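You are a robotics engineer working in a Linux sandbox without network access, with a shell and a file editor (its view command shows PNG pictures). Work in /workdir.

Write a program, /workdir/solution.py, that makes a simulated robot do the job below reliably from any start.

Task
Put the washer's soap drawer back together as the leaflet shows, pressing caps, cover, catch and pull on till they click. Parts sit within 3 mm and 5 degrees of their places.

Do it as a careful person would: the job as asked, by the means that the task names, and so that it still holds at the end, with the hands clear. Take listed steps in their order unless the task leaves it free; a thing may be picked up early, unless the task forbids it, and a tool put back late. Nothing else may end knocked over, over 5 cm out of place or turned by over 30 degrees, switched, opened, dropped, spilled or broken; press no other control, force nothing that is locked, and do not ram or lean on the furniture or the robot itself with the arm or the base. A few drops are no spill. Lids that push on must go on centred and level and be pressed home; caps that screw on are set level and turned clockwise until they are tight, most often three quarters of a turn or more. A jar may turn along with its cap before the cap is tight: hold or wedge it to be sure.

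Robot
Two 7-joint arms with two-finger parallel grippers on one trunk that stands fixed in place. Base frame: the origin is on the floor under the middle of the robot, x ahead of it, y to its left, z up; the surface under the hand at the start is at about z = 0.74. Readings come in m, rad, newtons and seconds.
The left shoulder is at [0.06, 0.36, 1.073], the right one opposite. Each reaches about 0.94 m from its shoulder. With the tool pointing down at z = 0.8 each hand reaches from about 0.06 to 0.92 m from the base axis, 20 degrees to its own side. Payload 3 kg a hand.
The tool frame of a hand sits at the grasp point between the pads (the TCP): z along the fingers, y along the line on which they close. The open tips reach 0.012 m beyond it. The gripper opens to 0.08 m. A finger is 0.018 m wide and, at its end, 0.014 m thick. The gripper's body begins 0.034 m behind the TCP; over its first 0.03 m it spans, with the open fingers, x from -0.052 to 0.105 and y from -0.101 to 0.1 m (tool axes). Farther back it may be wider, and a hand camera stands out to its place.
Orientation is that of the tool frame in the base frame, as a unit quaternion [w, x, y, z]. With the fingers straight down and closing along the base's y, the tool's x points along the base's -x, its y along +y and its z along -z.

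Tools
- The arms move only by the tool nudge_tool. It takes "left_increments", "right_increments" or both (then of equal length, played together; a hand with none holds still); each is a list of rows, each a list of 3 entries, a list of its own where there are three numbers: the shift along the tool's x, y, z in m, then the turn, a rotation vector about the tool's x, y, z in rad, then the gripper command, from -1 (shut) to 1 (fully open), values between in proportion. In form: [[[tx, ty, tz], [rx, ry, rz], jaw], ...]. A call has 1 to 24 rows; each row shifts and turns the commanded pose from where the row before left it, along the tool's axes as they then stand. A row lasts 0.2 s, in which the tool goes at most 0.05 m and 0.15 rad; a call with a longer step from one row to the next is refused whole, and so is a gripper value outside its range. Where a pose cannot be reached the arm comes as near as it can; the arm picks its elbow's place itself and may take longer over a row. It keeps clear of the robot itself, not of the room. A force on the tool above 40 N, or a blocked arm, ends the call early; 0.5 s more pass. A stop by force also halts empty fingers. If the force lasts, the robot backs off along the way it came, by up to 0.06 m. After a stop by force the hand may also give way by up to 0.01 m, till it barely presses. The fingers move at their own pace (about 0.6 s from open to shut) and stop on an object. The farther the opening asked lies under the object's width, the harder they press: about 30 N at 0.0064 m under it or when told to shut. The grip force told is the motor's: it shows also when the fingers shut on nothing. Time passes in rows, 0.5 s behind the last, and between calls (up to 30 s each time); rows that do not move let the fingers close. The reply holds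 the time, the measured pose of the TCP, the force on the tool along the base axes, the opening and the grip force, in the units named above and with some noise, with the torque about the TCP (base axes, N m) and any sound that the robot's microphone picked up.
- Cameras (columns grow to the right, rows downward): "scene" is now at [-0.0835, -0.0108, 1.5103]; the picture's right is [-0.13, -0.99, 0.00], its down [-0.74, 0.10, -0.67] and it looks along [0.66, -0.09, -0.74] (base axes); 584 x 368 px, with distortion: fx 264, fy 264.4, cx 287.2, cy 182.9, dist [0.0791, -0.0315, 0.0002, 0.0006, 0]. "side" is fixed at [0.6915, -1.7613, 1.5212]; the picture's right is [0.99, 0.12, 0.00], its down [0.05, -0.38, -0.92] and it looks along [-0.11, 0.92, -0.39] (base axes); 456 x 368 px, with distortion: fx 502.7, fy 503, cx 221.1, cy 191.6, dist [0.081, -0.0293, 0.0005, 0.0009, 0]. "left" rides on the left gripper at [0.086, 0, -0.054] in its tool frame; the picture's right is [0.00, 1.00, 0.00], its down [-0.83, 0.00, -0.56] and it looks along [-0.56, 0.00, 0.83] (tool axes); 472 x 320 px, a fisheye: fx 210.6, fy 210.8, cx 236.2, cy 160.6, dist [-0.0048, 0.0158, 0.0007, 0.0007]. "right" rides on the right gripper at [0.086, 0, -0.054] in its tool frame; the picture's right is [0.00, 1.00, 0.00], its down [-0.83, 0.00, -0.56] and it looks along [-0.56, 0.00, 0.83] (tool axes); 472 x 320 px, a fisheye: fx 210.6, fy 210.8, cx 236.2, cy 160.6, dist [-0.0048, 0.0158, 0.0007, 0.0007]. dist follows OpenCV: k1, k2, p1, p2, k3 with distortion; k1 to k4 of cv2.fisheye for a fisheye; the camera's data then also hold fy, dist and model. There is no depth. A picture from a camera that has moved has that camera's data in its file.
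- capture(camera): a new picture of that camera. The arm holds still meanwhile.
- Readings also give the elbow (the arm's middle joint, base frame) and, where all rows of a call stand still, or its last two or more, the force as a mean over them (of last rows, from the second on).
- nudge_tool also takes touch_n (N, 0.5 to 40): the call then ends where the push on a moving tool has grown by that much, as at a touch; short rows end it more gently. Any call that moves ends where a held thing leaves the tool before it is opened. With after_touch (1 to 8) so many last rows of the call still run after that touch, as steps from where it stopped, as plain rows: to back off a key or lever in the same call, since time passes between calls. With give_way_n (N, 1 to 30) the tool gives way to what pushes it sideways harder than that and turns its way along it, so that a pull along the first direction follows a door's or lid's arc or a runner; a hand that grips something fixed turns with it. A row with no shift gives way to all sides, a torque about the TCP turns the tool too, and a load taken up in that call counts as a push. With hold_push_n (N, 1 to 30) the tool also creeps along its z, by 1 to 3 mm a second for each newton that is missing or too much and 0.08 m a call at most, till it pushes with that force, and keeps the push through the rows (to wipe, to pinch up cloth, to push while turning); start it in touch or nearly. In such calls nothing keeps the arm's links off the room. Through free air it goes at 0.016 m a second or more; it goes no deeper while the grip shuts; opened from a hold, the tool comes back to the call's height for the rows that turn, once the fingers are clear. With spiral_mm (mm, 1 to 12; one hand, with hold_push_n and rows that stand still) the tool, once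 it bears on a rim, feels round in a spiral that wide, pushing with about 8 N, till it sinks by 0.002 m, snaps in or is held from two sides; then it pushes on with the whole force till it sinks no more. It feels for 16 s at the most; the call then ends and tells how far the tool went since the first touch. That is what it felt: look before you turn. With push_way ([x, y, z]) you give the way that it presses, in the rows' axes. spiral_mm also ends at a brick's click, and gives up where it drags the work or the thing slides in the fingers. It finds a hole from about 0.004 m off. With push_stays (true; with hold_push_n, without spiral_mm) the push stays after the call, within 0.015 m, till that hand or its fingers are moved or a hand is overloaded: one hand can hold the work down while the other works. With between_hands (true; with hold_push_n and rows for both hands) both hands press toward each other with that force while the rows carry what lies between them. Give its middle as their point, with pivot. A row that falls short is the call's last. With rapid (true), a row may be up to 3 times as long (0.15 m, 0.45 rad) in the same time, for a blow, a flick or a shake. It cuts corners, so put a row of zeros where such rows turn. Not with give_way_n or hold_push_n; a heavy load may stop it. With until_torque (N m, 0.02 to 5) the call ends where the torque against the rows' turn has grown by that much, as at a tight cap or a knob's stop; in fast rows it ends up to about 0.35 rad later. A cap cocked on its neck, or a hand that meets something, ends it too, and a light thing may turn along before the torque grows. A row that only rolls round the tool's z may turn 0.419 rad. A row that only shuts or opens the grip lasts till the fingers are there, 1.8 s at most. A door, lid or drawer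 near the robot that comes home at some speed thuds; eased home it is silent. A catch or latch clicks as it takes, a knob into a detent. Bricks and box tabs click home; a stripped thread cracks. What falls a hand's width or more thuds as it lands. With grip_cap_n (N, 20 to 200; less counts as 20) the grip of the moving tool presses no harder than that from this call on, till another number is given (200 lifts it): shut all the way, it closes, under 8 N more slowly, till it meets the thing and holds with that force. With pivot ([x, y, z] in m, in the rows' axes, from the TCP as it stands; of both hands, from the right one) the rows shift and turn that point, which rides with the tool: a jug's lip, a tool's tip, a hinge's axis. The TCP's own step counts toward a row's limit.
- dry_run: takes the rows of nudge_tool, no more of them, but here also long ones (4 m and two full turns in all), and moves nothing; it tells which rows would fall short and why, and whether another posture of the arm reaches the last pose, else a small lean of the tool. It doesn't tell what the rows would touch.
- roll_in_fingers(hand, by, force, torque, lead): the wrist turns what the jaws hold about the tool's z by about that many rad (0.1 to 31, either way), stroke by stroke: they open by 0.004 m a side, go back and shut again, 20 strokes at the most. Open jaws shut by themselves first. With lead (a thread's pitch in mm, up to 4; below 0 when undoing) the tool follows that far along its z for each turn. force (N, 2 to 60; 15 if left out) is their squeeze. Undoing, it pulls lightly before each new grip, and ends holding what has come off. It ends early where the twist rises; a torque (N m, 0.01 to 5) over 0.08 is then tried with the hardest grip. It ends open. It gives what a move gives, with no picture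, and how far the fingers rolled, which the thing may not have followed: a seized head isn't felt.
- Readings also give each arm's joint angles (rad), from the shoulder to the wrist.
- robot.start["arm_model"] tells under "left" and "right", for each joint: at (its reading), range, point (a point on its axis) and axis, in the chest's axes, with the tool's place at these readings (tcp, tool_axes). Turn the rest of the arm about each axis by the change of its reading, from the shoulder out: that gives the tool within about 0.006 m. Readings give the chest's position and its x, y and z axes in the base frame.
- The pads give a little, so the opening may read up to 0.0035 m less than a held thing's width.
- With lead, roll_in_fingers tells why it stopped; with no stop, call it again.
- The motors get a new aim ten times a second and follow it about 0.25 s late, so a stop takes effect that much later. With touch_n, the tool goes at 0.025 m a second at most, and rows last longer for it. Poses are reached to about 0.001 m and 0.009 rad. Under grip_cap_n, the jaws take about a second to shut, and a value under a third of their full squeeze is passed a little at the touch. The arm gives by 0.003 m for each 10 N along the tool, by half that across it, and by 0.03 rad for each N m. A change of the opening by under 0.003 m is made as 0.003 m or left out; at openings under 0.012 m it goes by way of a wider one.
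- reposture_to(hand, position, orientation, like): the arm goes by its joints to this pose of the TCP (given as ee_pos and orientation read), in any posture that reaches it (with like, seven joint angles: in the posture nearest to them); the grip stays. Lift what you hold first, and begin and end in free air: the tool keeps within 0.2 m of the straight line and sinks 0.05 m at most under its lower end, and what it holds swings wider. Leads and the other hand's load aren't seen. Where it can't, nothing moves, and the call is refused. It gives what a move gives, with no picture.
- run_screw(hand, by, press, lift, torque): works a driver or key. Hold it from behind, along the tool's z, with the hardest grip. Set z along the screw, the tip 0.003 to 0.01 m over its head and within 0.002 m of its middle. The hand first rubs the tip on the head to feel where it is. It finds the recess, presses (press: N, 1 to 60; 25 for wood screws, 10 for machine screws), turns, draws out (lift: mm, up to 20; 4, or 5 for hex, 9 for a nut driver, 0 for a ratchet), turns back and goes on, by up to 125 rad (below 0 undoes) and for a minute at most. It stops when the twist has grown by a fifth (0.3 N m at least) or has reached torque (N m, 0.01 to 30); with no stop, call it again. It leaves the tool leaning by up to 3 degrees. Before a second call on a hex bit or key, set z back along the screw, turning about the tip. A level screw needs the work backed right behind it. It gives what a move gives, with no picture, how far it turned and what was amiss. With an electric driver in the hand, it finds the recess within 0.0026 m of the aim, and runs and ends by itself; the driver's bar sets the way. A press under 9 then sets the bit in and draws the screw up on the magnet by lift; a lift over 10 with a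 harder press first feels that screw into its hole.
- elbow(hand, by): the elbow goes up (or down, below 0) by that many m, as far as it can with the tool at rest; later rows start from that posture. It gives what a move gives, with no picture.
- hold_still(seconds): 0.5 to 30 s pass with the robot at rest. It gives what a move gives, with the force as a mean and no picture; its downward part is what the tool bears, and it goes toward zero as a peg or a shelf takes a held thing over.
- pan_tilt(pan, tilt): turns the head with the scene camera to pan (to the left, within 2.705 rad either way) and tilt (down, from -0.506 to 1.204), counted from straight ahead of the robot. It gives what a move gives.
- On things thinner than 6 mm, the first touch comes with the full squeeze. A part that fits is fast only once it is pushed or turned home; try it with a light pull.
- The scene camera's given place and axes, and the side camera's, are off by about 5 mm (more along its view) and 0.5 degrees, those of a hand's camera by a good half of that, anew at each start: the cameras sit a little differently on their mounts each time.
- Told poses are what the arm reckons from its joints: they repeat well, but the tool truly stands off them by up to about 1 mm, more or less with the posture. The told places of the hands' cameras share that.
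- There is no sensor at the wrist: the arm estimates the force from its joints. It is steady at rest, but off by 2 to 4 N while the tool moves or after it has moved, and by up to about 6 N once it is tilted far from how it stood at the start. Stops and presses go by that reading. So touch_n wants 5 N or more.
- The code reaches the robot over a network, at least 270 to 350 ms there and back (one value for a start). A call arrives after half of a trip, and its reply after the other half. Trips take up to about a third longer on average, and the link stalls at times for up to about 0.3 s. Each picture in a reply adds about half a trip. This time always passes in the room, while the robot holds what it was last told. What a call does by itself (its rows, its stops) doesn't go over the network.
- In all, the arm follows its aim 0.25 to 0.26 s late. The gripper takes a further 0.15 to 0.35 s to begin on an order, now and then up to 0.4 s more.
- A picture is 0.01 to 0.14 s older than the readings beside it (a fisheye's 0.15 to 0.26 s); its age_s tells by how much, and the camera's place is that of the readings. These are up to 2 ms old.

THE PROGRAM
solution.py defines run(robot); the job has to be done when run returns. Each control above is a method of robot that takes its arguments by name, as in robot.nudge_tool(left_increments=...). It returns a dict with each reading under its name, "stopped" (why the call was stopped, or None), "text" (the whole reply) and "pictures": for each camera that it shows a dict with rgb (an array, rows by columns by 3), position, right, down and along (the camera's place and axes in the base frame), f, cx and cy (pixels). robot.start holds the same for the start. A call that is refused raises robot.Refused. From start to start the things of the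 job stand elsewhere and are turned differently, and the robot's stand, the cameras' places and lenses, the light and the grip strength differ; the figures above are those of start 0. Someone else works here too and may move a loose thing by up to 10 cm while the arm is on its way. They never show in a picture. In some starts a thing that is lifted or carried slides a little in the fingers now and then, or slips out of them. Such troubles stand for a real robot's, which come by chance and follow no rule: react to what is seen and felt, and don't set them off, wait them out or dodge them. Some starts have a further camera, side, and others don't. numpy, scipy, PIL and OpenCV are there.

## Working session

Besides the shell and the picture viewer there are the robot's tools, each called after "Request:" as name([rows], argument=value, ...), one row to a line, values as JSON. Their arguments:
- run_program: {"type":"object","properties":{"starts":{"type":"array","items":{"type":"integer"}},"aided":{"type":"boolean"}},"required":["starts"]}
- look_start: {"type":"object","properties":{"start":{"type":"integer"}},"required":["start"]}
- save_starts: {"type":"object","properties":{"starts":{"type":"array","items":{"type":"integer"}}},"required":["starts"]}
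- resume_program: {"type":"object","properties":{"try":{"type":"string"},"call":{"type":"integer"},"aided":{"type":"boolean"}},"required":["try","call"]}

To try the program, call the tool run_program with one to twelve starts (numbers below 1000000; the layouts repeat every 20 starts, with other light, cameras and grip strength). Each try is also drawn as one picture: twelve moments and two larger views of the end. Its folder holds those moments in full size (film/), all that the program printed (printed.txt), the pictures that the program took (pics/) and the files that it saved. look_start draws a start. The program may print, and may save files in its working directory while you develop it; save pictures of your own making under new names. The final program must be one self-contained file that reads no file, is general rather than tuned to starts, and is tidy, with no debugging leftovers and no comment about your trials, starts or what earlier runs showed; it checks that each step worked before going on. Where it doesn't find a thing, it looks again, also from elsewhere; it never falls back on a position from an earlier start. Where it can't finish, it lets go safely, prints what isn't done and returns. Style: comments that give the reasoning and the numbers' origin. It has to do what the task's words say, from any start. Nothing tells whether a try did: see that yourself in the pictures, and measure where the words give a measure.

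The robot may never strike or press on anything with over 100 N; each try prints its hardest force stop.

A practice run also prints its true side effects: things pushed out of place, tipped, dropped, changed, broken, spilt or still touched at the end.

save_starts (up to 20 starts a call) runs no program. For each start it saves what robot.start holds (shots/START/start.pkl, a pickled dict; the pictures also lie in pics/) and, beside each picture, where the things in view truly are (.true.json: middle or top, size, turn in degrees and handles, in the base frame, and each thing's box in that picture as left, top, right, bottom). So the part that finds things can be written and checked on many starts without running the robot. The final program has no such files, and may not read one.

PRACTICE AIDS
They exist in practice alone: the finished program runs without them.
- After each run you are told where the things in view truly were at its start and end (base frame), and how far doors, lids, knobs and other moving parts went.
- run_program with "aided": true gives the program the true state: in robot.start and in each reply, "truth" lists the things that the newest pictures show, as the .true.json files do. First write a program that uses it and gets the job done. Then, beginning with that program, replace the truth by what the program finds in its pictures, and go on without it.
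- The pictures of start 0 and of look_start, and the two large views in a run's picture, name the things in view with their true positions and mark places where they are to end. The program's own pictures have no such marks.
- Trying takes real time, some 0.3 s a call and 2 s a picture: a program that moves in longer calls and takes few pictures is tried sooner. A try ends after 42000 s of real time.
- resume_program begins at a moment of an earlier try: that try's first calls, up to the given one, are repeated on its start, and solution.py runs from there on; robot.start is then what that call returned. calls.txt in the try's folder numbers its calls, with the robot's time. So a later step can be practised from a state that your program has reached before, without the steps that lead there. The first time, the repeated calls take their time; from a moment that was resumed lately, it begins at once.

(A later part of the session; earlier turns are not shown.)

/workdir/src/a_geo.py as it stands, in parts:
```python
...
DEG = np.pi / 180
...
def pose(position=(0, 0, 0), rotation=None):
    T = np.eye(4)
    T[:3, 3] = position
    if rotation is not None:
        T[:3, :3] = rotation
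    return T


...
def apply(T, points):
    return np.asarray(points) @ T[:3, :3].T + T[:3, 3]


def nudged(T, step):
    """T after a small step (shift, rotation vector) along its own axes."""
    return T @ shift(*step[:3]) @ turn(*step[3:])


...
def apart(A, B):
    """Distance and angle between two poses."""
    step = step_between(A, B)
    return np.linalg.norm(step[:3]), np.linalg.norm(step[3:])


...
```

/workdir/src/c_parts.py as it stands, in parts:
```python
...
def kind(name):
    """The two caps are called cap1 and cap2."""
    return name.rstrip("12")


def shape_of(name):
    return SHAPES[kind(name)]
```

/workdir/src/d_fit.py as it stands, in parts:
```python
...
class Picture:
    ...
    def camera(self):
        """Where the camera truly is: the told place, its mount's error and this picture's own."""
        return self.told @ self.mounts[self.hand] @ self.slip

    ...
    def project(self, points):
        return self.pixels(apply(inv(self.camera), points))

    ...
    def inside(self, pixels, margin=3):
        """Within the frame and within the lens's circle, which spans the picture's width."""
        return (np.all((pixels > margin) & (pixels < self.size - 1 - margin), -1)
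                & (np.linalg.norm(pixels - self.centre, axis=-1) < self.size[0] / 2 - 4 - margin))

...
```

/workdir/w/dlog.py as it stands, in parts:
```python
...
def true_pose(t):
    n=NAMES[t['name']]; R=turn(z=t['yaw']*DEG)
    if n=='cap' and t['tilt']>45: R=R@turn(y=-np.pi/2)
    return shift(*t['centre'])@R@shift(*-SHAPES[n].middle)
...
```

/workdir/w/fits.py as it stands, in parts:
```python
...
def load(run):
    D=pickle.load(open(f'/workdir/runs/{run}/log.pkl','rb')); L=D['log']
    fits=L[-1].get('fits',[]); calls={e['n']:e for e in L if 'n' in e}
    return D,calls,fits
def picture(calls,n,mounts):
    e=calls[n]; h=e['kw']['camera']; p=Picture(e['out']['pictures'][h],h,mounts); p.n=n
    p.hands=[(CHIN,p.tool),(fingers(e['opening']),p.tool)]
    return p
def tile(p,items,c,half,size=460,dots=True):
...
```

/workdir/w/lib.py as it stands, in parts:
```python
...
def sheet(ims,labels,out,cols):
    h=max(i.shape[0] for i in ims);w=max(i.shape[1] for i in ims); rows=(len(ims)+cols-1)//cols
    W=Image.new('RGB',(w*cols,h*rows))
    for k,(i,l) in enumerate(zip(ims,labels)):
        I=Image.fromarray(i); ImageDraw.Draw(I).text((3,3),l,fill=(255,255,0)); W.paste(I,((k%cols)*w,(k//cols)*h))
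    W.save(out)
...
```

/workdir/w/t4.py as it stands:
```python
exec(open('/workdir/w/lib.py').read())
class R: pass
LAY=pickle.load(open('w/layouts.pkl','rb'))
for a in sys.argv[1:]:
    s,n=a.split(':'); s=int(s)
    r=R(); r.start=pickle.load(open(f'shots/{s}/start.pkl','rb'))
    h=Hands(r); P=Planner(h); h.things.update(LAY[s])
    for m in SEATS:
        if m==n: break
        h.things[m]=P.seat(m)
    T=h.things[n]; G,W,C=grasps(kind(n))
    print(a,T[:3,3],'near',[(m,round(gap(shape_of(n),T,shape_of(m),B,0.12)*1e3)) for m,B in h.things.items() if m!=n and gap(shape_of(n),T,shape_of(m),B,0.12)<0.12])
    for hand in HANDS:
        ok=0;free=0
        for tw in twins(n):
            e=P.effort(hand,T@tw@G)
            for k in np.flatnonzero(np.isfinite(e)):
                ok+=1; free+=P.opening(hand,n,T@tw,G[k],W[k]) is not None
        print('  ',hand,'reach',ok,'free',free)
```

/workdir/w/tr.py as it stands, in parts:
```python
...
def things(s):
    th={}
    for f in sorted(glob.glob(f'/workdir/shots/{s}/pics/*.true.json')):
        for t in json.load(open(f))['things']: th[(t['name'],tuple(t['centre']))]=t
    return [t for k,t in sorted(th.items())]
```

View /workdir/w/m.png

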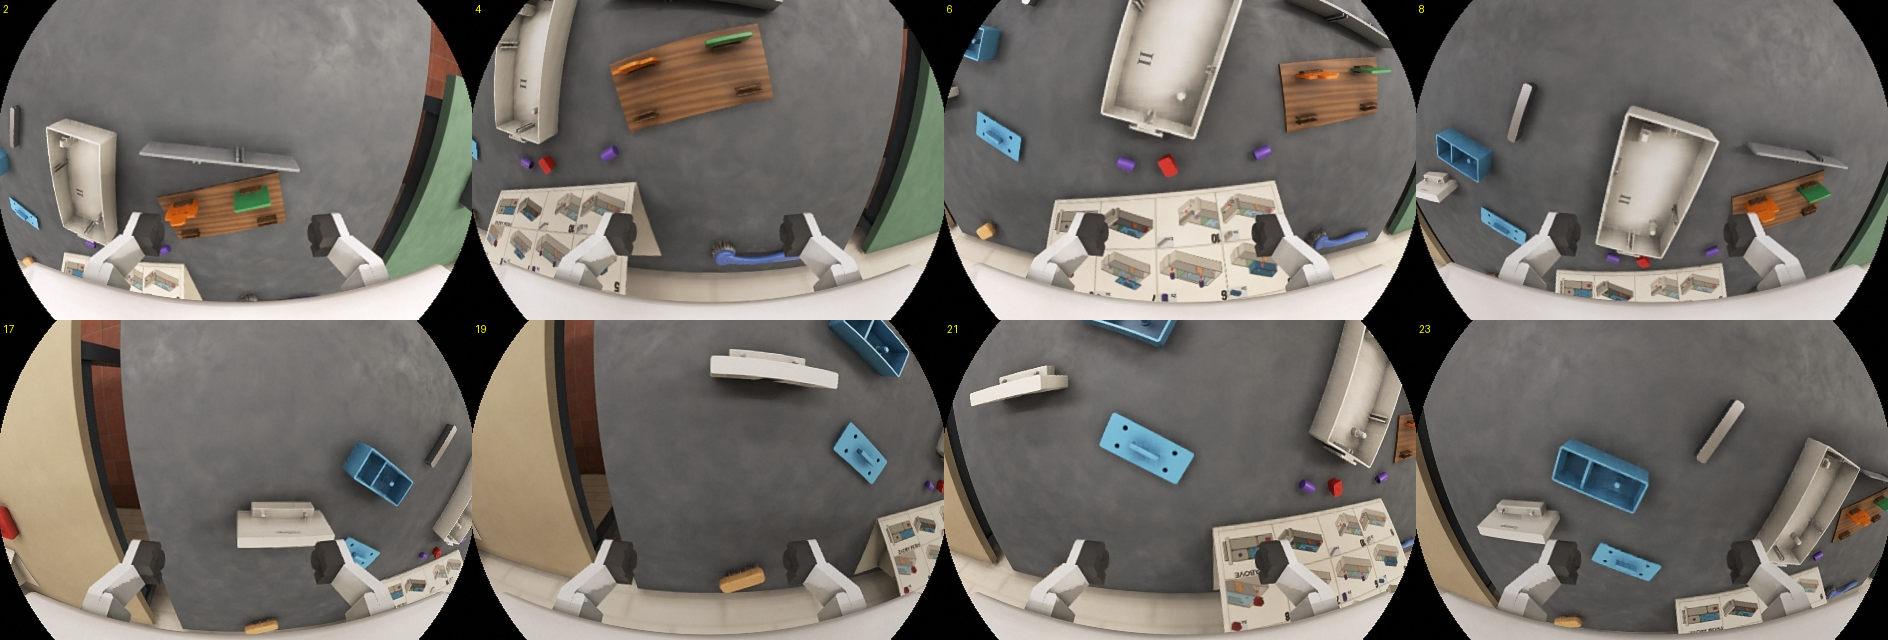

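```bash
cd /workdir; cat > w/plan_view.py <<'E'
exec(open('/workdir/w/lib.py').read())
LAY=pickle.load(open('w/layouts.pkl','rb'))
COL={'body':(255,255,255),'divider':(160,160,160),'green':(0,220,0),'gate':(255,140,0),'insert':(40,120,255),'cover':(120,200,255),'catch':(255,0,0),'cap':(200,80,255),'panel':(255,255,180),'pull':(200,200,220),'rack':(150,90,40),'leaflet':(255,200,200)}
def top(things,extra=(),s=420):
    im=np.zeros((int(0.8*s),int(1.45*s),3),np.uint8)+40
    px=lambda P:(np.c_[0.7-P[:,1],1.1-P[:,0]]*s*16).astype(np.int32)
    for y in(0.36,-0.36): cv2.circle(im,tuple(int(v) for v in px(np.array([[0.06,y]]))[0]),int(0.8*s*16),(70,70,70),1,cv2.LINE_AA,4)
    for sh,T,c in [(shape_of(n),T,COL[kind(n)]) for n,T in things.items()]+list(extra):
        for p in sh.prisms: cv2.polylines(im,[cv2.convexHull(px(apply(T,np.vstack([p.low,p.high]))))],True,c,1,cv2.LINE_AA,4)
    return im
if __name__=='__main__':
    S=list(map(int,sys.argv[1:])); sheet([top(LAY[s]) for s in S],[str(s) for s in S],'w/m.png',3)
E
python3 w/plan_view.py 2 5 6 7 8 9 10 11 14 15 18 17; python3 w/t4.py 5:cover 14:cover 15:pull 9:divider 11:pull
```

```text
5:cover [ 0.8  -0.29  0.74] near [('pull', 94), ('panel', 59), ('leaflet', 86)]
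   left reach 0 free 0
   right reach 134 free 0
14:cover [ 0.86 -0.35  0.74] near [('leaflet', 20)]
   left reach 0 free 0
   right reach 116 free 0
15:pull [ 0.83 -0.15  0.74] near [('leaflet', 32), ('cover', 118), ('insert', 115), ('divider', 117), ('body', 103)]
   left reach 0 free 0
   right reach 106 free 0
9:divider [0.89 0.14 0.75] near [('gate', 76), ('cap2', 75), ('catch', 109), ('green', 82), ('rack', -2), ('leaflet', 63)]
   left reach 0 free 0
   right reach 0 free 0
11:pull [ 0.9  -0.34  0.74] near [('leaflet', 74)]
   left reach 0 free 0
   right reach 0 free 0
```

View /workdir/w/m.png

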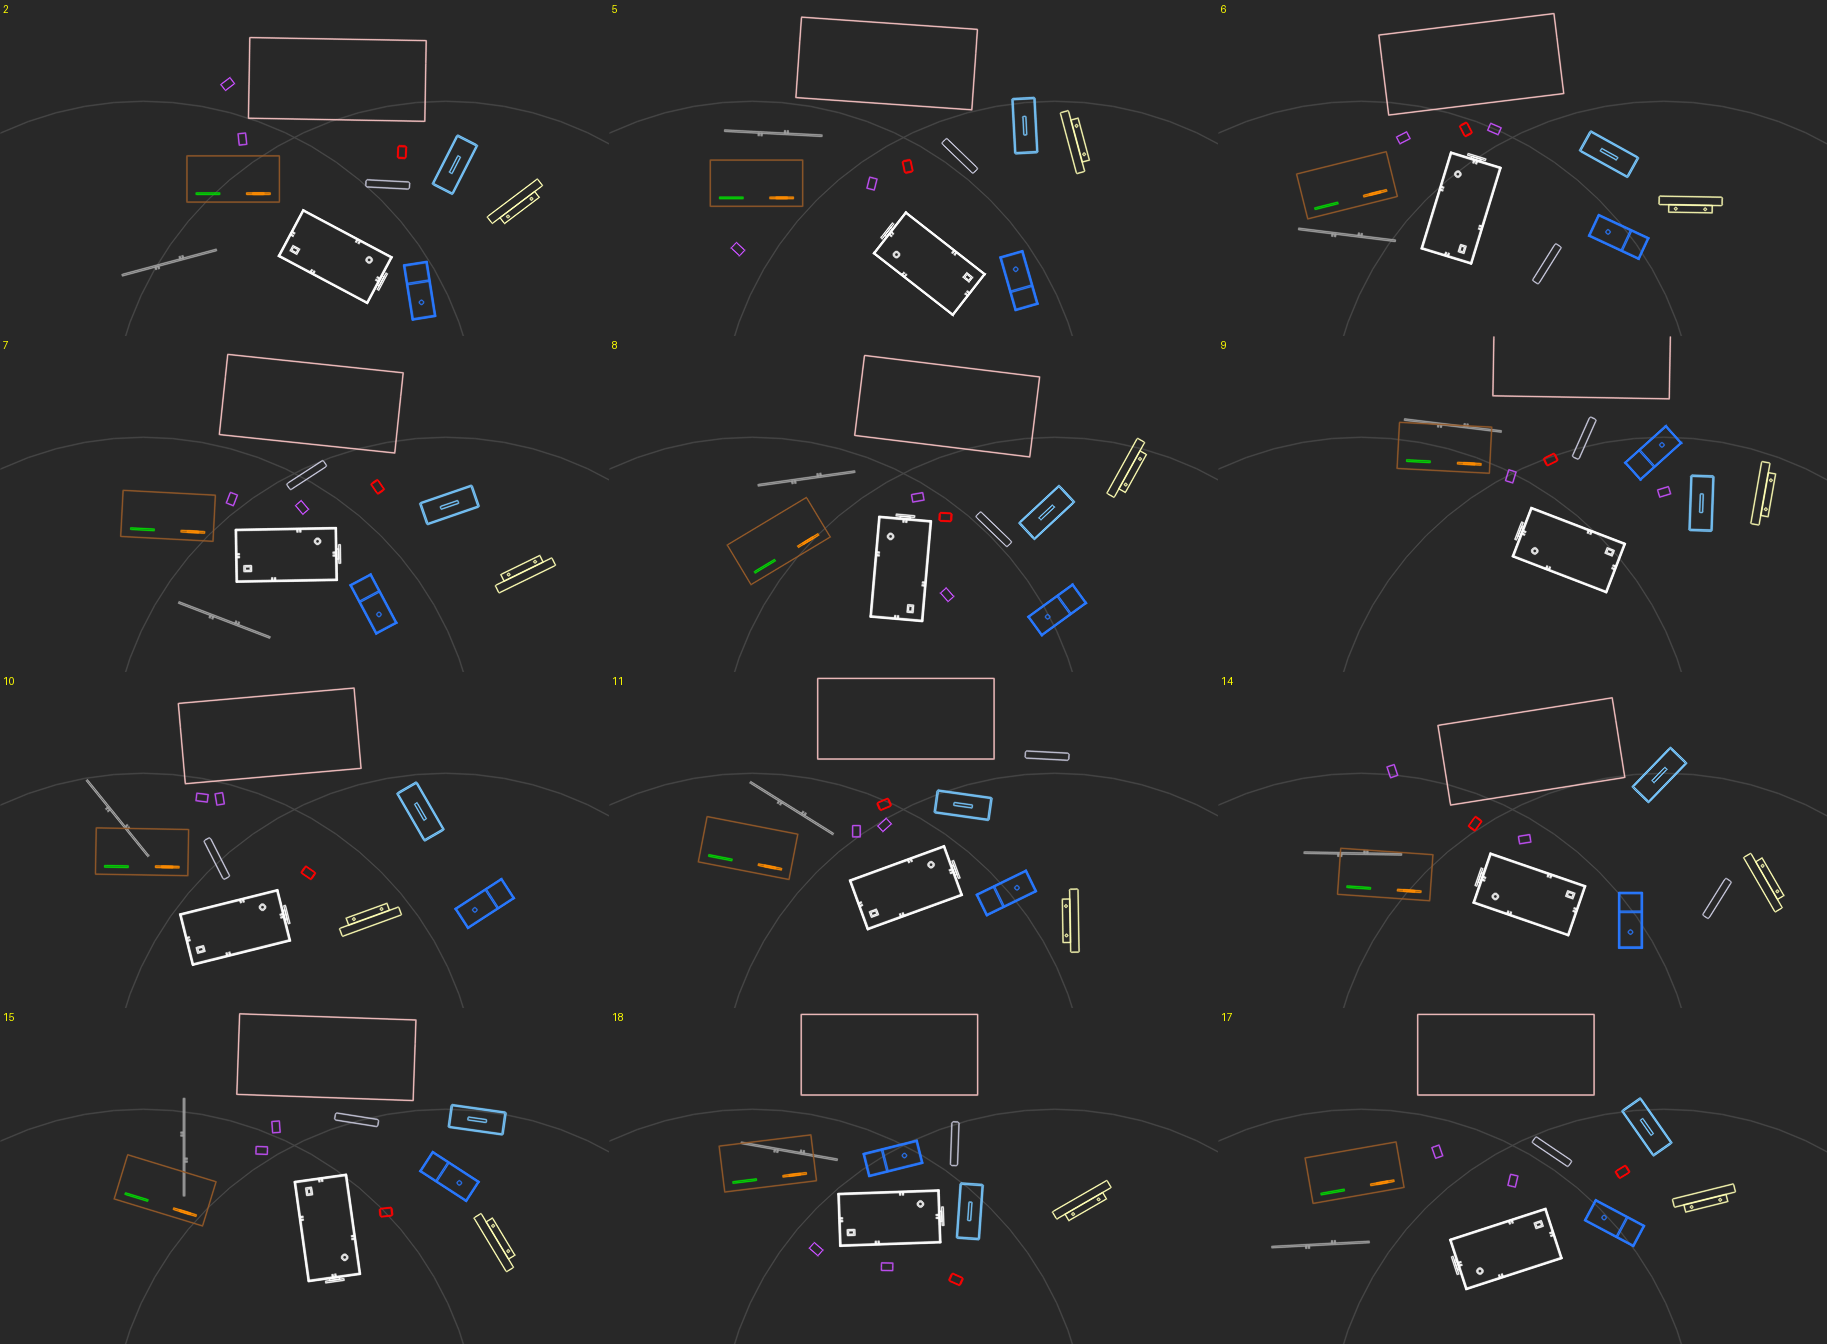

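```bash
cd /workdir; grep -n "fit cap\|cap[12]:" runs/011_start19/out.txt | head -30; grep "fit cap" runs/011_start13/out.txt | head
```

```text
59:[113] cap1: left pitch -30>55 final False open 42 t=224
60:  [116] fit cap1 moved [ 0.17  2.12 -0.85 -0.42  0.02 -0.  ] sup [0.64] [101]
61:  [118] fit cap1 moved [-1.03  0.7  -0.74  0.65  0.13 -0.01] sup [0.61 0.56] [105 106]
68:[129] cap1: left pitch 0>0 final True open 42 t=256
69:  [131] fit cap1 moved [ 0.49 -1.85 -1.27  0.17  0.18 -4.66] sup [0.84] [123]
70:  [133] fit cap1 moved [0.82 0.38 0.52 0.02 0.08 1.63] sup [0.77 0.75] [122 138]
75:  [148] fit cap1 moved [ 0.97  0.41 -0.78  0.07  1.22  0.01] sup [0.61 0.4 ] [91 33]
82:[157] cap2: right pitch -30>55 final False open 42 t=319
83:  [160] fit cap2 moved [-0.93 -0.13 -0.04  0.39 -0.01 -0.  ] sup [0.91] [100]
84:  [162] fit cap2 moved [-0.47 -0.16 -0.2   0.48 -0.18 -0.  ] sup [0.91 0.69] [101 105]
91:[176] cap2: left pitch 0>0 final True open 42 t=353
92:  [179] fit cap2 moved [ 1.97  1.56 -1.07 -0.12  0.02  0.04] sup [0.93] [130]
93:  [181] fit cap2 moved [ 2.46  0.41  0.05 -0.04  0.1  -6.93] sup [0.9 0.8] [127 128]
98:  [193] fit cap2 moved [ 1.47  0.39 -0.82 -0.03  0.79 -0.01] sup [0.63 0.11] [90 39]
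100:  [196] fit cap2 moved [ 0.24  0.09 -0.24 -0.02  0.39  0.01] sup [0.62 0.07] [92 43]
102:  [199] fit cap2 moved [ 0.01  0.02  0.01 -0.11 -0.   -0.  ] sup [0.62 0.11] [97 38]
  [127] fit cap1 moved [ 0.24 -1.61  0.37 -0.13  0.01 -0.  ] sup [0.85] [98]
  [129] fit cap1 moved [ 0.06 -1.06  0.29 -0.02  0.07  0.  ] sup [0.84 0.93] [100  99]
  [143] fit cap1 moved [ 0.17  1.93 -1.54  0.   -0.12 -2.07] sup [0.89] [117]
  [145] fit cap1 moved [ 0.23  1.09 -1.29 -0.08 -0.01 -9.72] sup [0.86 0.79] [124 132]
  [155] fit cap1 moved [ 1.48  0.32 -0.66 -0.43 -0.21 -0.03] sup [0.73 0.49] [90 38]
  [158] fit cap1 moved [-0.03  0.08 -0.11 -0.24  0.36  0.  ] sup [0.68 0.24] [92 42]
  [161] fit cap1 moved [-0.37  0.04  0.62 -0.34 -1.38 -0.  ] sup [0.65 0.39] [94 38]
  [172] fit cap2 moved [-0.63  0.79  0.15 -0.2  -0.01 -0.  ] sup [0.86] [102]
  [174] fit cap2 moved [-0.95  0.47  0.27 -0.72 -0.04 -0.01] sup [0.85 0.89] [101 124]
  [189] fit cap2 moved [ 0.76  2.72 -0.8   1.25  0.   -0.  ] sup [0.84] [100]
```

```bash
cd /workdir; python3 w/fits.py 011_start19 118:25 162:25 133:25 193:45
```

```text
(no output)
```

View /workdir/w/m.png

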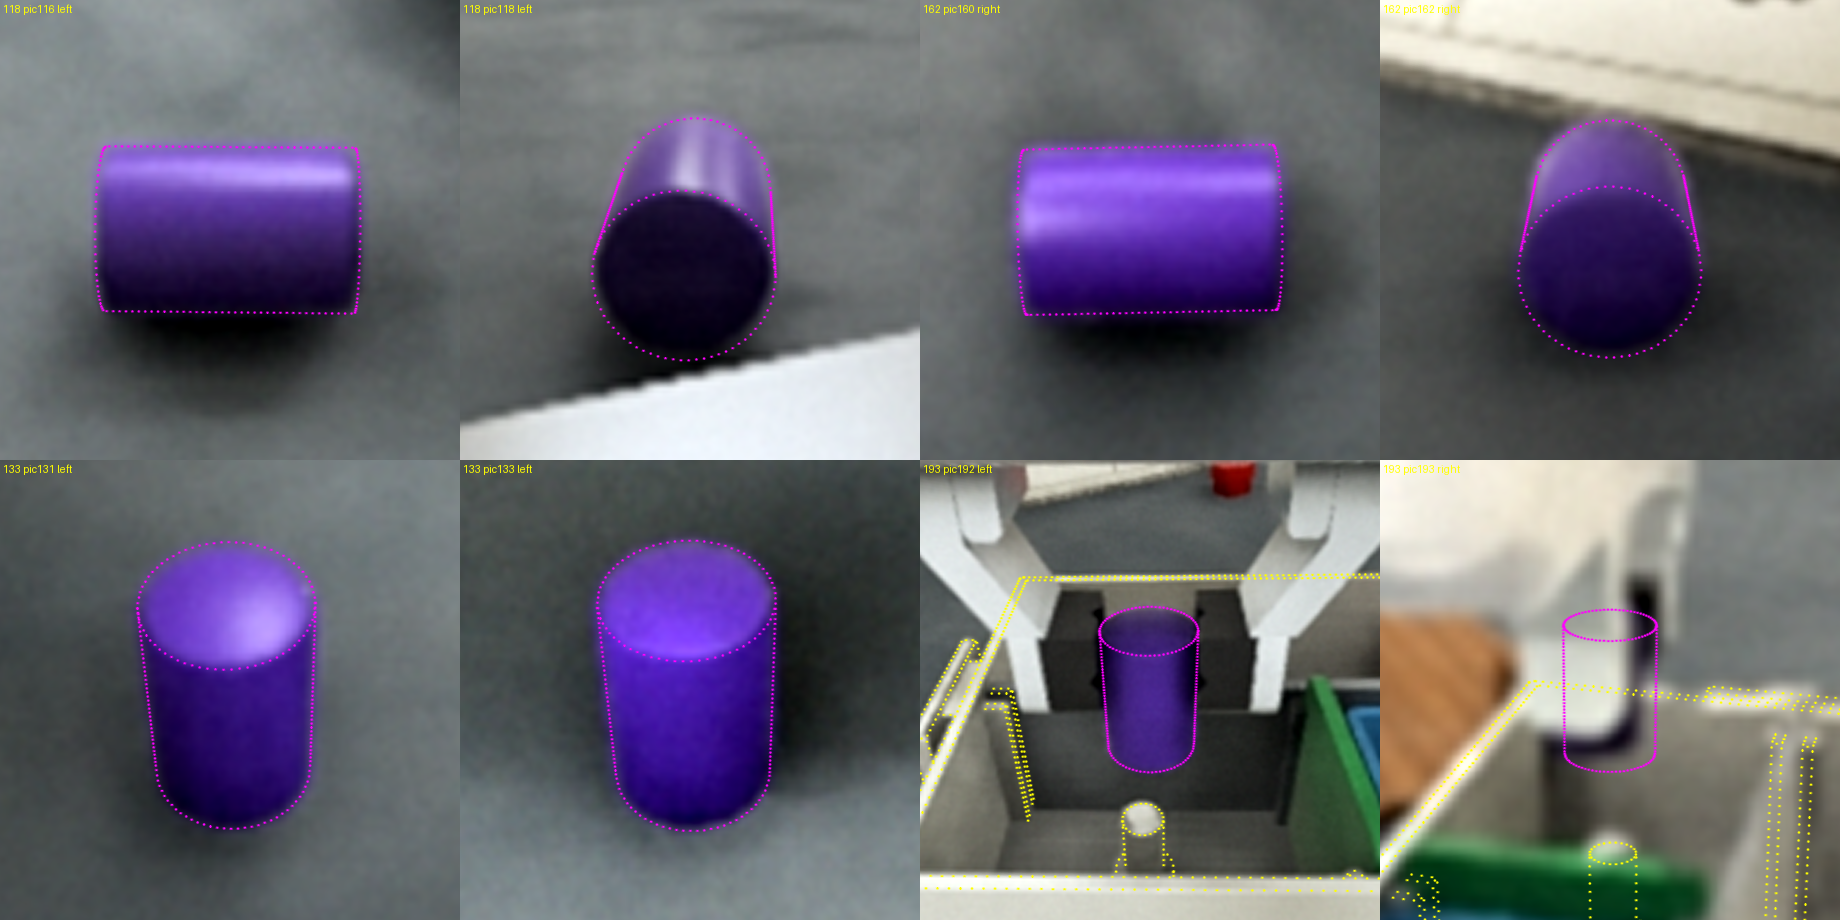

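```bash
cd /workdir; cat > w/capend.py <<'E'
exec(open('/workdir/w/fits.py').read().split("if __name__")[0])
rows={0:[],1:[]}
for run in sorted(glob.glob('runs/01*/log.pkl')):
    D,calls,fits=load(run.split('/')[1])
    caps=[true_pose(t) for t in D['start']['truth'] if 'cap' in t['name']]
    if not fits: continue
    stop=min([f['n'] for f in fits if f['guesses'][0][0]=='cap1']+[999])+3
    for n,e in calls.items():
        if e['call']!='capture' or n>stop: continue
        p=picture(calls,n,fits[-1]['mounts'])
        for T in caps:
            for end in (0,1):
                c=apply(T,[0,0,0.027*end]); v=p.camera[:3,3]-c; d=np.linalg.norm(v); cos=(v/d)@T[:3,2]*(2*end-1)
                px=p.project(c)
                if cos>0.4 and d<0.27 and p.inside(px,10) and px[1]<260: rows[end].append((d/cos,tile(p,[],apply(T,[0,0,0.0135]),0.025,size=230),f'{run[5:-8]} {n} end{end} d{d:.2f}'))
sel=[r for end in(0,1) for r in (sorted(rows[end],key=lambda r:r[0])+[(0,np.zeros((230,230,3),np.uint8),'')]*16)[:16]]
sheet([r[1] for r in sel],[r[2] for r in sel],'w/m.png',8)
E
python3 w/capend.py
```

```text
(no output)
```

View /workdir/w/m.png

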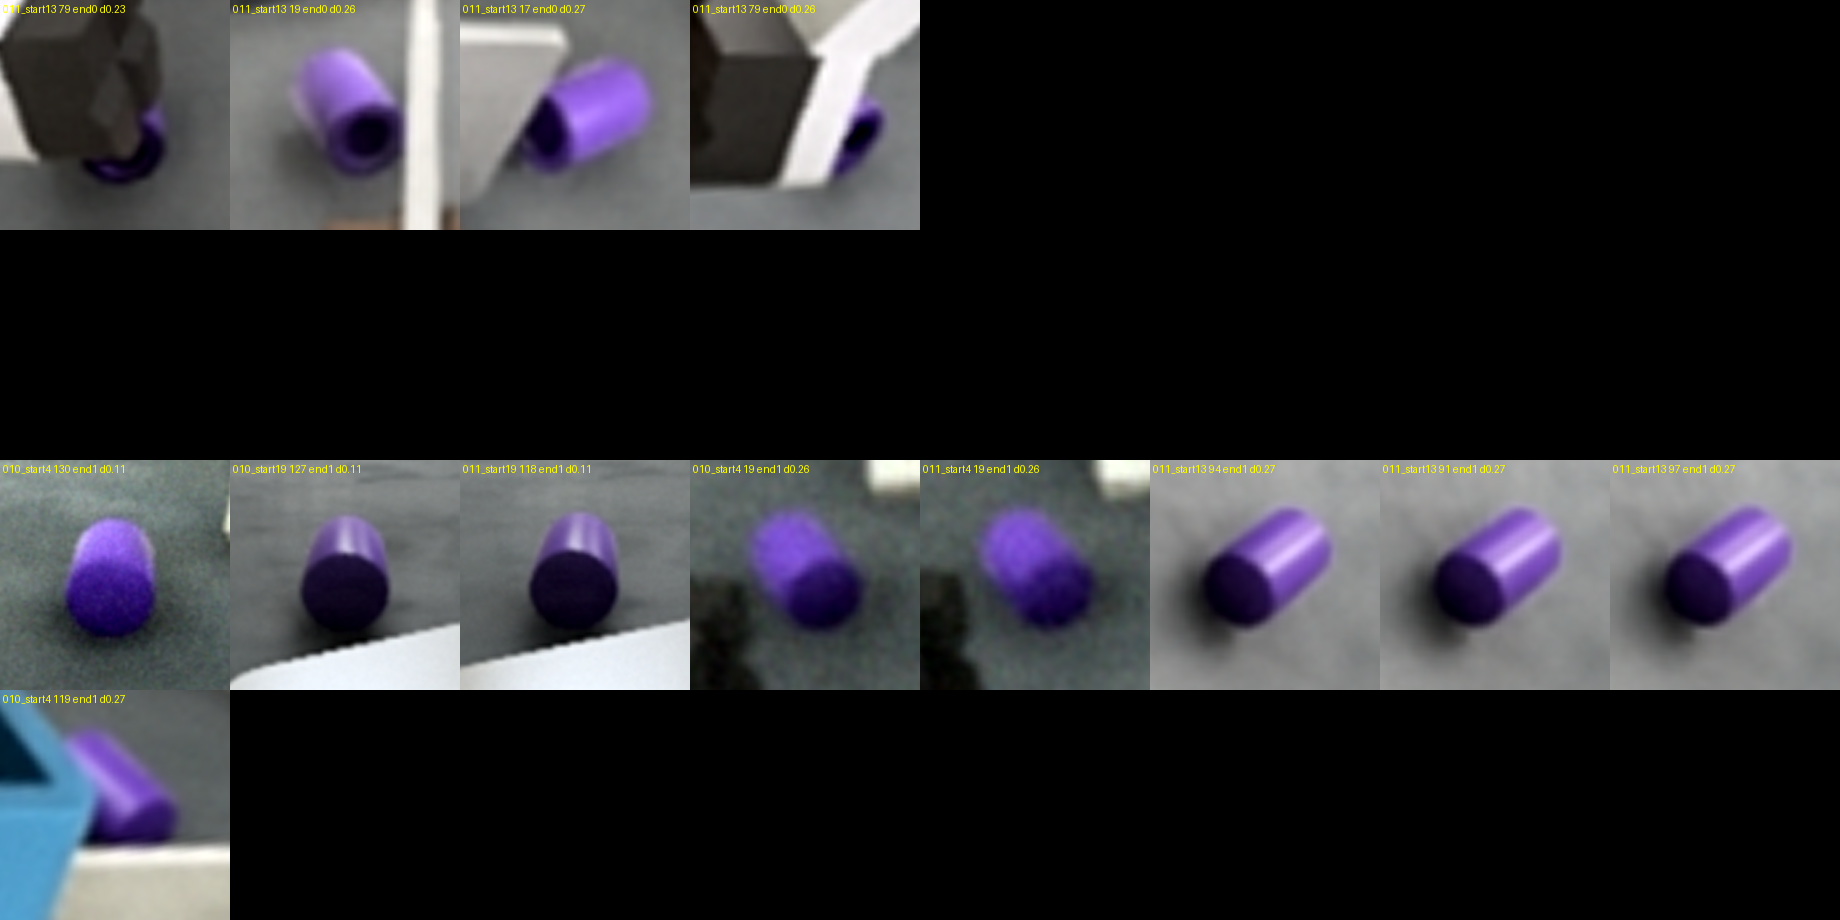

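```bash
cd /workdir; for r in 011_start19 011_start13; do grep -E "^\[|touch (8|25|28)|heard" runs/$r/out.txt | sed -e 's/open 0.*//' -e 's/pitch//' | cut -c1-100; done; python3 -c "
import pickle
D=pickle.load(open('runs/011_start19/log.pkl','rb'))
for e in D['log']:
    if e.get('call')=='capture': print(e['out'].keys()); break
print({(e['out'].get('stopped') or '')[:90] for e in D['log'] if 'out' in e})
print({str(e['out'].get('heard')) for e in D['log'] if 'out' in e})
"
```

```text
[14] divider: left  0>0 final True open 28 t=26
  [38] lower 58.7 touch 8 -> True at [0.11 0.02 2.77] F [-0.1  0.3  0. ] 
[40] green: left  0>0 final True open 28 t=79
  [62] lower 59.2 touch 8 -> True at [31.54 29.41 47.41] F [0.3 0.4 0.5] 
[64] gate: left  0>0 final True open 28 t=123
  [86] lower 59.4 touch 8 -> True at [-30.81 -31.98   3.5 ] F [-0.2  0.4  0.7] 
[88] insert: right  0>0 final True open 27 t=175
  [111] lower 59.3 touch 8 -> True at [-42.41  31.27   4.52] F [-1.  -1.   0.4] 
[113] cap1: left  -30>55 final False open 42 t=224
[129] cap1: left  0>0 final True open 42 t=256
  [149] lower 45.9 touch 8 -> True at [-70.52  29.45  15.74] F [0.6 0.3 0.3] 
  [150] heard snap
  [150] lower 15.0 touch 25 -> True at [-70.4   29.08  11.73] F [-0.1 -0.8  1.8] 
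  [156] lower 30.0 touch 28 -> False at [-70.4   29.47  41.3 ] F [-3.9  3.6 23. ] 
[157] cap2: right  -30>55 final False open 42 t=319
[176] cap2: left  0>0 final True open 42 t=353
  [201] lower 47.0 touch 8 -> True at [75.75 31.05 32.81] F [-0.3  0.5  0.2] 
  [202] lower 15.0 touch 25 -> False at [75.16 29.97 17.42] F [ 0.2 -0.6  0.8] 
  [209] heard snap
  [209] lower 30.0 touch 28 -> False at [75.07 30.52 40.99] F [-6.3  3.5 23.2] 
[210] cover: right  0>0 final True open 31 t=410
  [233] lower 24.7 touch 8 -> True at [-41.2   32.13  40.54] F [-2.2  0.3  1.4] 
  [234] heard snap
  [234] lower 15.0 touch 25 -> True at [-41.11  32.32  39.14] F [-1.2  0.8  1. ] 
  [239] lower 30.0 touch 28 -> False at [-42.79  30.34  64.1 ] F [-5.6  2.8 24.8] 
[240] catch: right  0>0 final True open 54 t=454
  [261] lower 27.6 touch 8 -> True at [-91.08 -30.77  37.4 ] F [-2.6  0.   1.2] 
  [262] heard snap
  [262] lower 15.0 touch 25 -> True at [-91.64 -30.26  33.39] F [-2.9 -0.5  1.9] 
  [268] lower 30.0 touch 28 -> False at [-92.76 -30.55  57.92] F [-2.9  6.2 22.8] 
[269] panel: right  0>0 final True open 44 t=495
  [296] lower 62.6 touch 8 -> True at [131.27   1.63   0.72] F [-2.5  1.1  1.8] 
[298] pull: left  0>0 final True open 41 t=543
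  [327] heard snap
  [327] lower 30.0 touch 28 -> False at [152.41  -1.29  40.98] F [-4.1  2.1 19.4] 
[14] divider: left  0>0 final True open 28 t=27
  [43] lower 59.2 touch 8 -> True at [-0.09  0.94  3.08] F [-0.4 -0.3  1.4] 
[45] green: left  0>0 final True open 28 t=83
  [72] lower 58.5 touch 8 -> True at [30.06 32.05  3.83] F [-0.3 -0.5  0.9] 
[74] gate: left  0>0 final True open 28 t=137
  [99] lower 59.5 touch 8 -> True at [-30.64 -29.49   3.28] F [ 0.5 -0.3  1.5] 
[101] insert: right  0>0 final True open 27 t=191
  [122] lower 59.7 touch 8 -> True at [-42.31  29.65   4.6 ] F [ 0.3 -0.8  1.2] 
[124] cap1: left  40>-35 final False open 42 t=240
[141] cap1: left  0>0 final True open 42 t=272
  [163] lower 48.5 touch 8 -> True at [-72.09  32.37  15.03] F [-0.1  1.2  1.7] 
  [164] heard snap
  [164] lower 15.0 touch 25 -> True at [-71.8   32.53  12.84] F [-1.5  0.9  2.2] 
  [169] lower 30.0 touch 28 -> False at [-70.11  31.84  40.99] F [-3.3  5.  19.1] 
[170] cap2: left  0>0 final False open 42 t=338
[187] cap2: left  45>-35 final False open 42 t=366
[202] cap2: left  0>0 final True open 42 t=394
  [229] lower 47.2 touch 8 -> True at [74.71 31.33 16.1 ] F [2.1 0.2 2.7] 
  [230] heard snap
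  [230] lower 15.0 touch 25 -> False at [76.26 32.81 12.79] F [-2.3  5.6 21.9] 
  [235] lower 30.0 touch 28 -> False at [76.16 32.11 41.5 ] F [-0.9  3.4 17.8] 
[236] cover: right  0>0 final True open 31 t=450
  [260] lower 24.9 touch 8 -> True at [-41.96  30.55  45.35] F [-0.1  0.5  2.1] 
  [261] lower 15.0 touch 25 -> True at [-43.13  31.03  45.03] F [-0.4 -0.9  4.6] 
  [266] lower 30.0 touch 28 -> False at [-41.71  33.44  68.48] F [-3.8  4.3 26.8] 
[267] catch: right  0>0 final True open 44 t=495
  [288] lower 27.9 touch 8 -> True at [-93.12 -32.42  36.55] F [-1.1 -0.4  4.4] 
  [289] heard snap
  [289] lower 15.0 touch 25 -> True at [-93.55 -31.49  34.84] F [0.6 0.2 2.7] 
dict_keys(['stopped', 'text', 'taken', 'truth', 'pictures'])
{'', 'stopped in row 7 (right hand): the force on the tool changed by as much as was asked; the ', 'stopped in row 6 (left hand): the force on the tool changed by as much as was asked; the c', 'stopped in row 20 (left hand): the force on the tool changed by as much as was asked; the ', 'stopped in row 10 (right hand): the force on the tool changed by as much as was asked; the', 'stopped in row 8 (right hand): the force on the tool changed by as much as was asked; the ', 'stopped in row 21 (right hand): the force on the tool changed by as much as was asked; the', 'stopped in row 8 (left hand): the force on the tool changed by as much as was asked; the c', 'stopped in row 16 (left hand): the force on the tool changed by as much as was asked; the ', 'stopped in row 9 (right hand): the force on the tool changed by as much as was asked; the ', 'stopped in row 10 (left hand): the force on the tool changed by as much as was asked; the ', 'stopped in row 20 (right hand): the force on the tool changed by as much as was asked; the'}
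{'snap', 'None'}
```

```bash
cd /workdir; cat > w/track.py <<'E'
exec(open('/workdir/w/lib.py').read())
D=pickle.load(open(f'runs/{sys.argv[1]}/log.pkl','rb')); a,b=int(sys.argv[2]),int(sys.argv[3])
def tool(s,h):
    w,*v=s[h+'_orientation']; return pose(s[h+'_ee_pos'],Rotation.from_quat([*v,w]).as_matrix())
last=D['start']
for e in D['log']:
    if e.get('call')!='nudge_tool': continue
    h='left' if 'left_increments' in e['kw'] else 'right'; rows=e['kw'][h+'_increments']
    A=tool(last,h); G=A
    for r in rows: G=nudged(G,np.r_[r[0],r[1]])
    B=tool(e['out'],h); last=e['out']
    if a<=e['n']<=b: print(e['n'],h[0],len(rows),'asked',(G[:3,3]-A[:3,3])*1e3,round(apart(A,G)[1]/DEG,2),'miss',(B[:3,3]-G[:3,3])*1e3,round(apart(B,G)[1]/DEG,2),'stop' if e['out']['stopped'] else '')
E
python3 w/track.py 011_start19 41 66; python3 -c "
import pickle
D=pickle.load(open('runs/011_start19/log.pkl','rb'))
print(D['log'][61]['out']['text']); print(D['log'][60]['out']['text'][:600])"
```

```text
41 r 18 asked [-232.   -475.52   83.5 ] 142.43 miss [-0.7  -0.58 -0.7 ] 0.26 
42 l 9 asked [-11.56 346.82  -2.62] 47.52 miss [-1.64 -0.22  0.42] 0.29 
44 l 12 asked [  3.39   0.8  -12.99] 90.39 miss [ 0.21 -0.3   0.79] 0.39 
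46 l 1 asked [0. 0. 0.] 0.0 miss [-0.1  0.2 -0.1] 0.34 
47 l 1 asked [ 0.79  0.17 -1.22] 1.56 miss [ 0.21  0.23 -0.48] 0.45 
48 l 7 asked [ -0.    0.  -31.5] 0.0 miss [-0.1 -0.1 -0.4] 0.0 
49 l 1 asked [-0.11 -0.13  0.88] 0.45 miss [ 0.11 -0.07  0.52] 0.57 
50 l 1 asked [-0.11  0.07 -0.52] 0.57 miss [0.01 0.03 0.42] 0.22 
51 l 1 asked [0. 0. 0.] 0.0 miss [0. 0. 0.] 0.49 
52 l 3 asked [ 0.  0. 30.] 0.0 miss [-0.5  0.2 -0.4] 0.0 
53 l 14 asked [   5.88 -302.59   21.04] 47.44 miss [-1.08 -0.61 -0.74] 0.58 
54 l 1 asked [1.08 0.61 0.74] 0.58 miss [-0.28 -0.11 -1.14] 0.26 
55 l 1 asked [0.28 0.11 1.14] 0.26 miss [-0.08 -0.11  0.56] 0.26 
56 r 14 asked [ 18.78 471.84 -80.08] 72.38 miss [1.02 0.06 0.78] 0.31 
59 l 1 asked [-0.37 -0.35 -0.23] 1.16 miss [ 0.17  0.55 -0.07] 0.34 
62 l 20 asked [  0.    -0.   -59.25] 0.0 miss [ 0.7  -0.2  50.05] 0.36 stop
63 l 1 asked [0. 0. 0.] 0.0 miss [-1.1  0.  -0.1] 0.51 
64 l 5 asked [ 0. -0. 55.] 0.0 miss [0.7 0.9 0.2] 0.0 
65 r 14 asked [ -19.9  -472.12   79.  ] 72.31 miss [-0.2   0.72 -0.3 ] 0.43 
66 l 6 asked [ -2.73 180.88 -47.5 ] 42.49 miss [-0.47 -0.78 -0.1 ] 0.42 
time: 116.0
left_ee_pos: [0.5131, 0.0561, 0.8369]
left_orientation: [0.012, 0.336, 0.942, -0.004]
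left_ft_force: [0.3, 0.4, 0.5]
left_moment: [-0.19, 0.12, -0.04]
left_opening: 0.0034
left_grasp_force: 26.3
left_joint angles: [0.367, 0.386, 0.211, 2.251, -0.162, 0.492, 0.019]
left_elbow: [0.235, 0.2741, 1.3348]
right_ee_pos: [0.4398, -0.104, 0.9411]
right_orientation: [0.244, -0.513, 0.807, 0.158]
right_ft_force: [-3.4, -0.8, -0.9]
right_moment: [0.12, -0.33, -0.28]
right_opening: 0.0799
right_grasp_force: 0.0
right_joint angles: [0.19, -0.126, 0.464, 2.662, 1.417, 0.316, -1.787]
right_elbow: [0.0862, -0.3172, 1.396]
left joints allow a turn about the tool's z of: [4.189, -2.793]
chest position: [0.0, -0.0001, 1.073]
chest axes: [[1.0, 0.0, 0.0], [0.0, 1.0, 0.0], [0.0, 0.0, 1.0]]
head pan, tilt: [0.052, 0.86]
stopped in row 6 (left hand): the force on the tool changed by as much as was asked; the commanded pose now lies on the row's line, as far along as the tool got
taken
```

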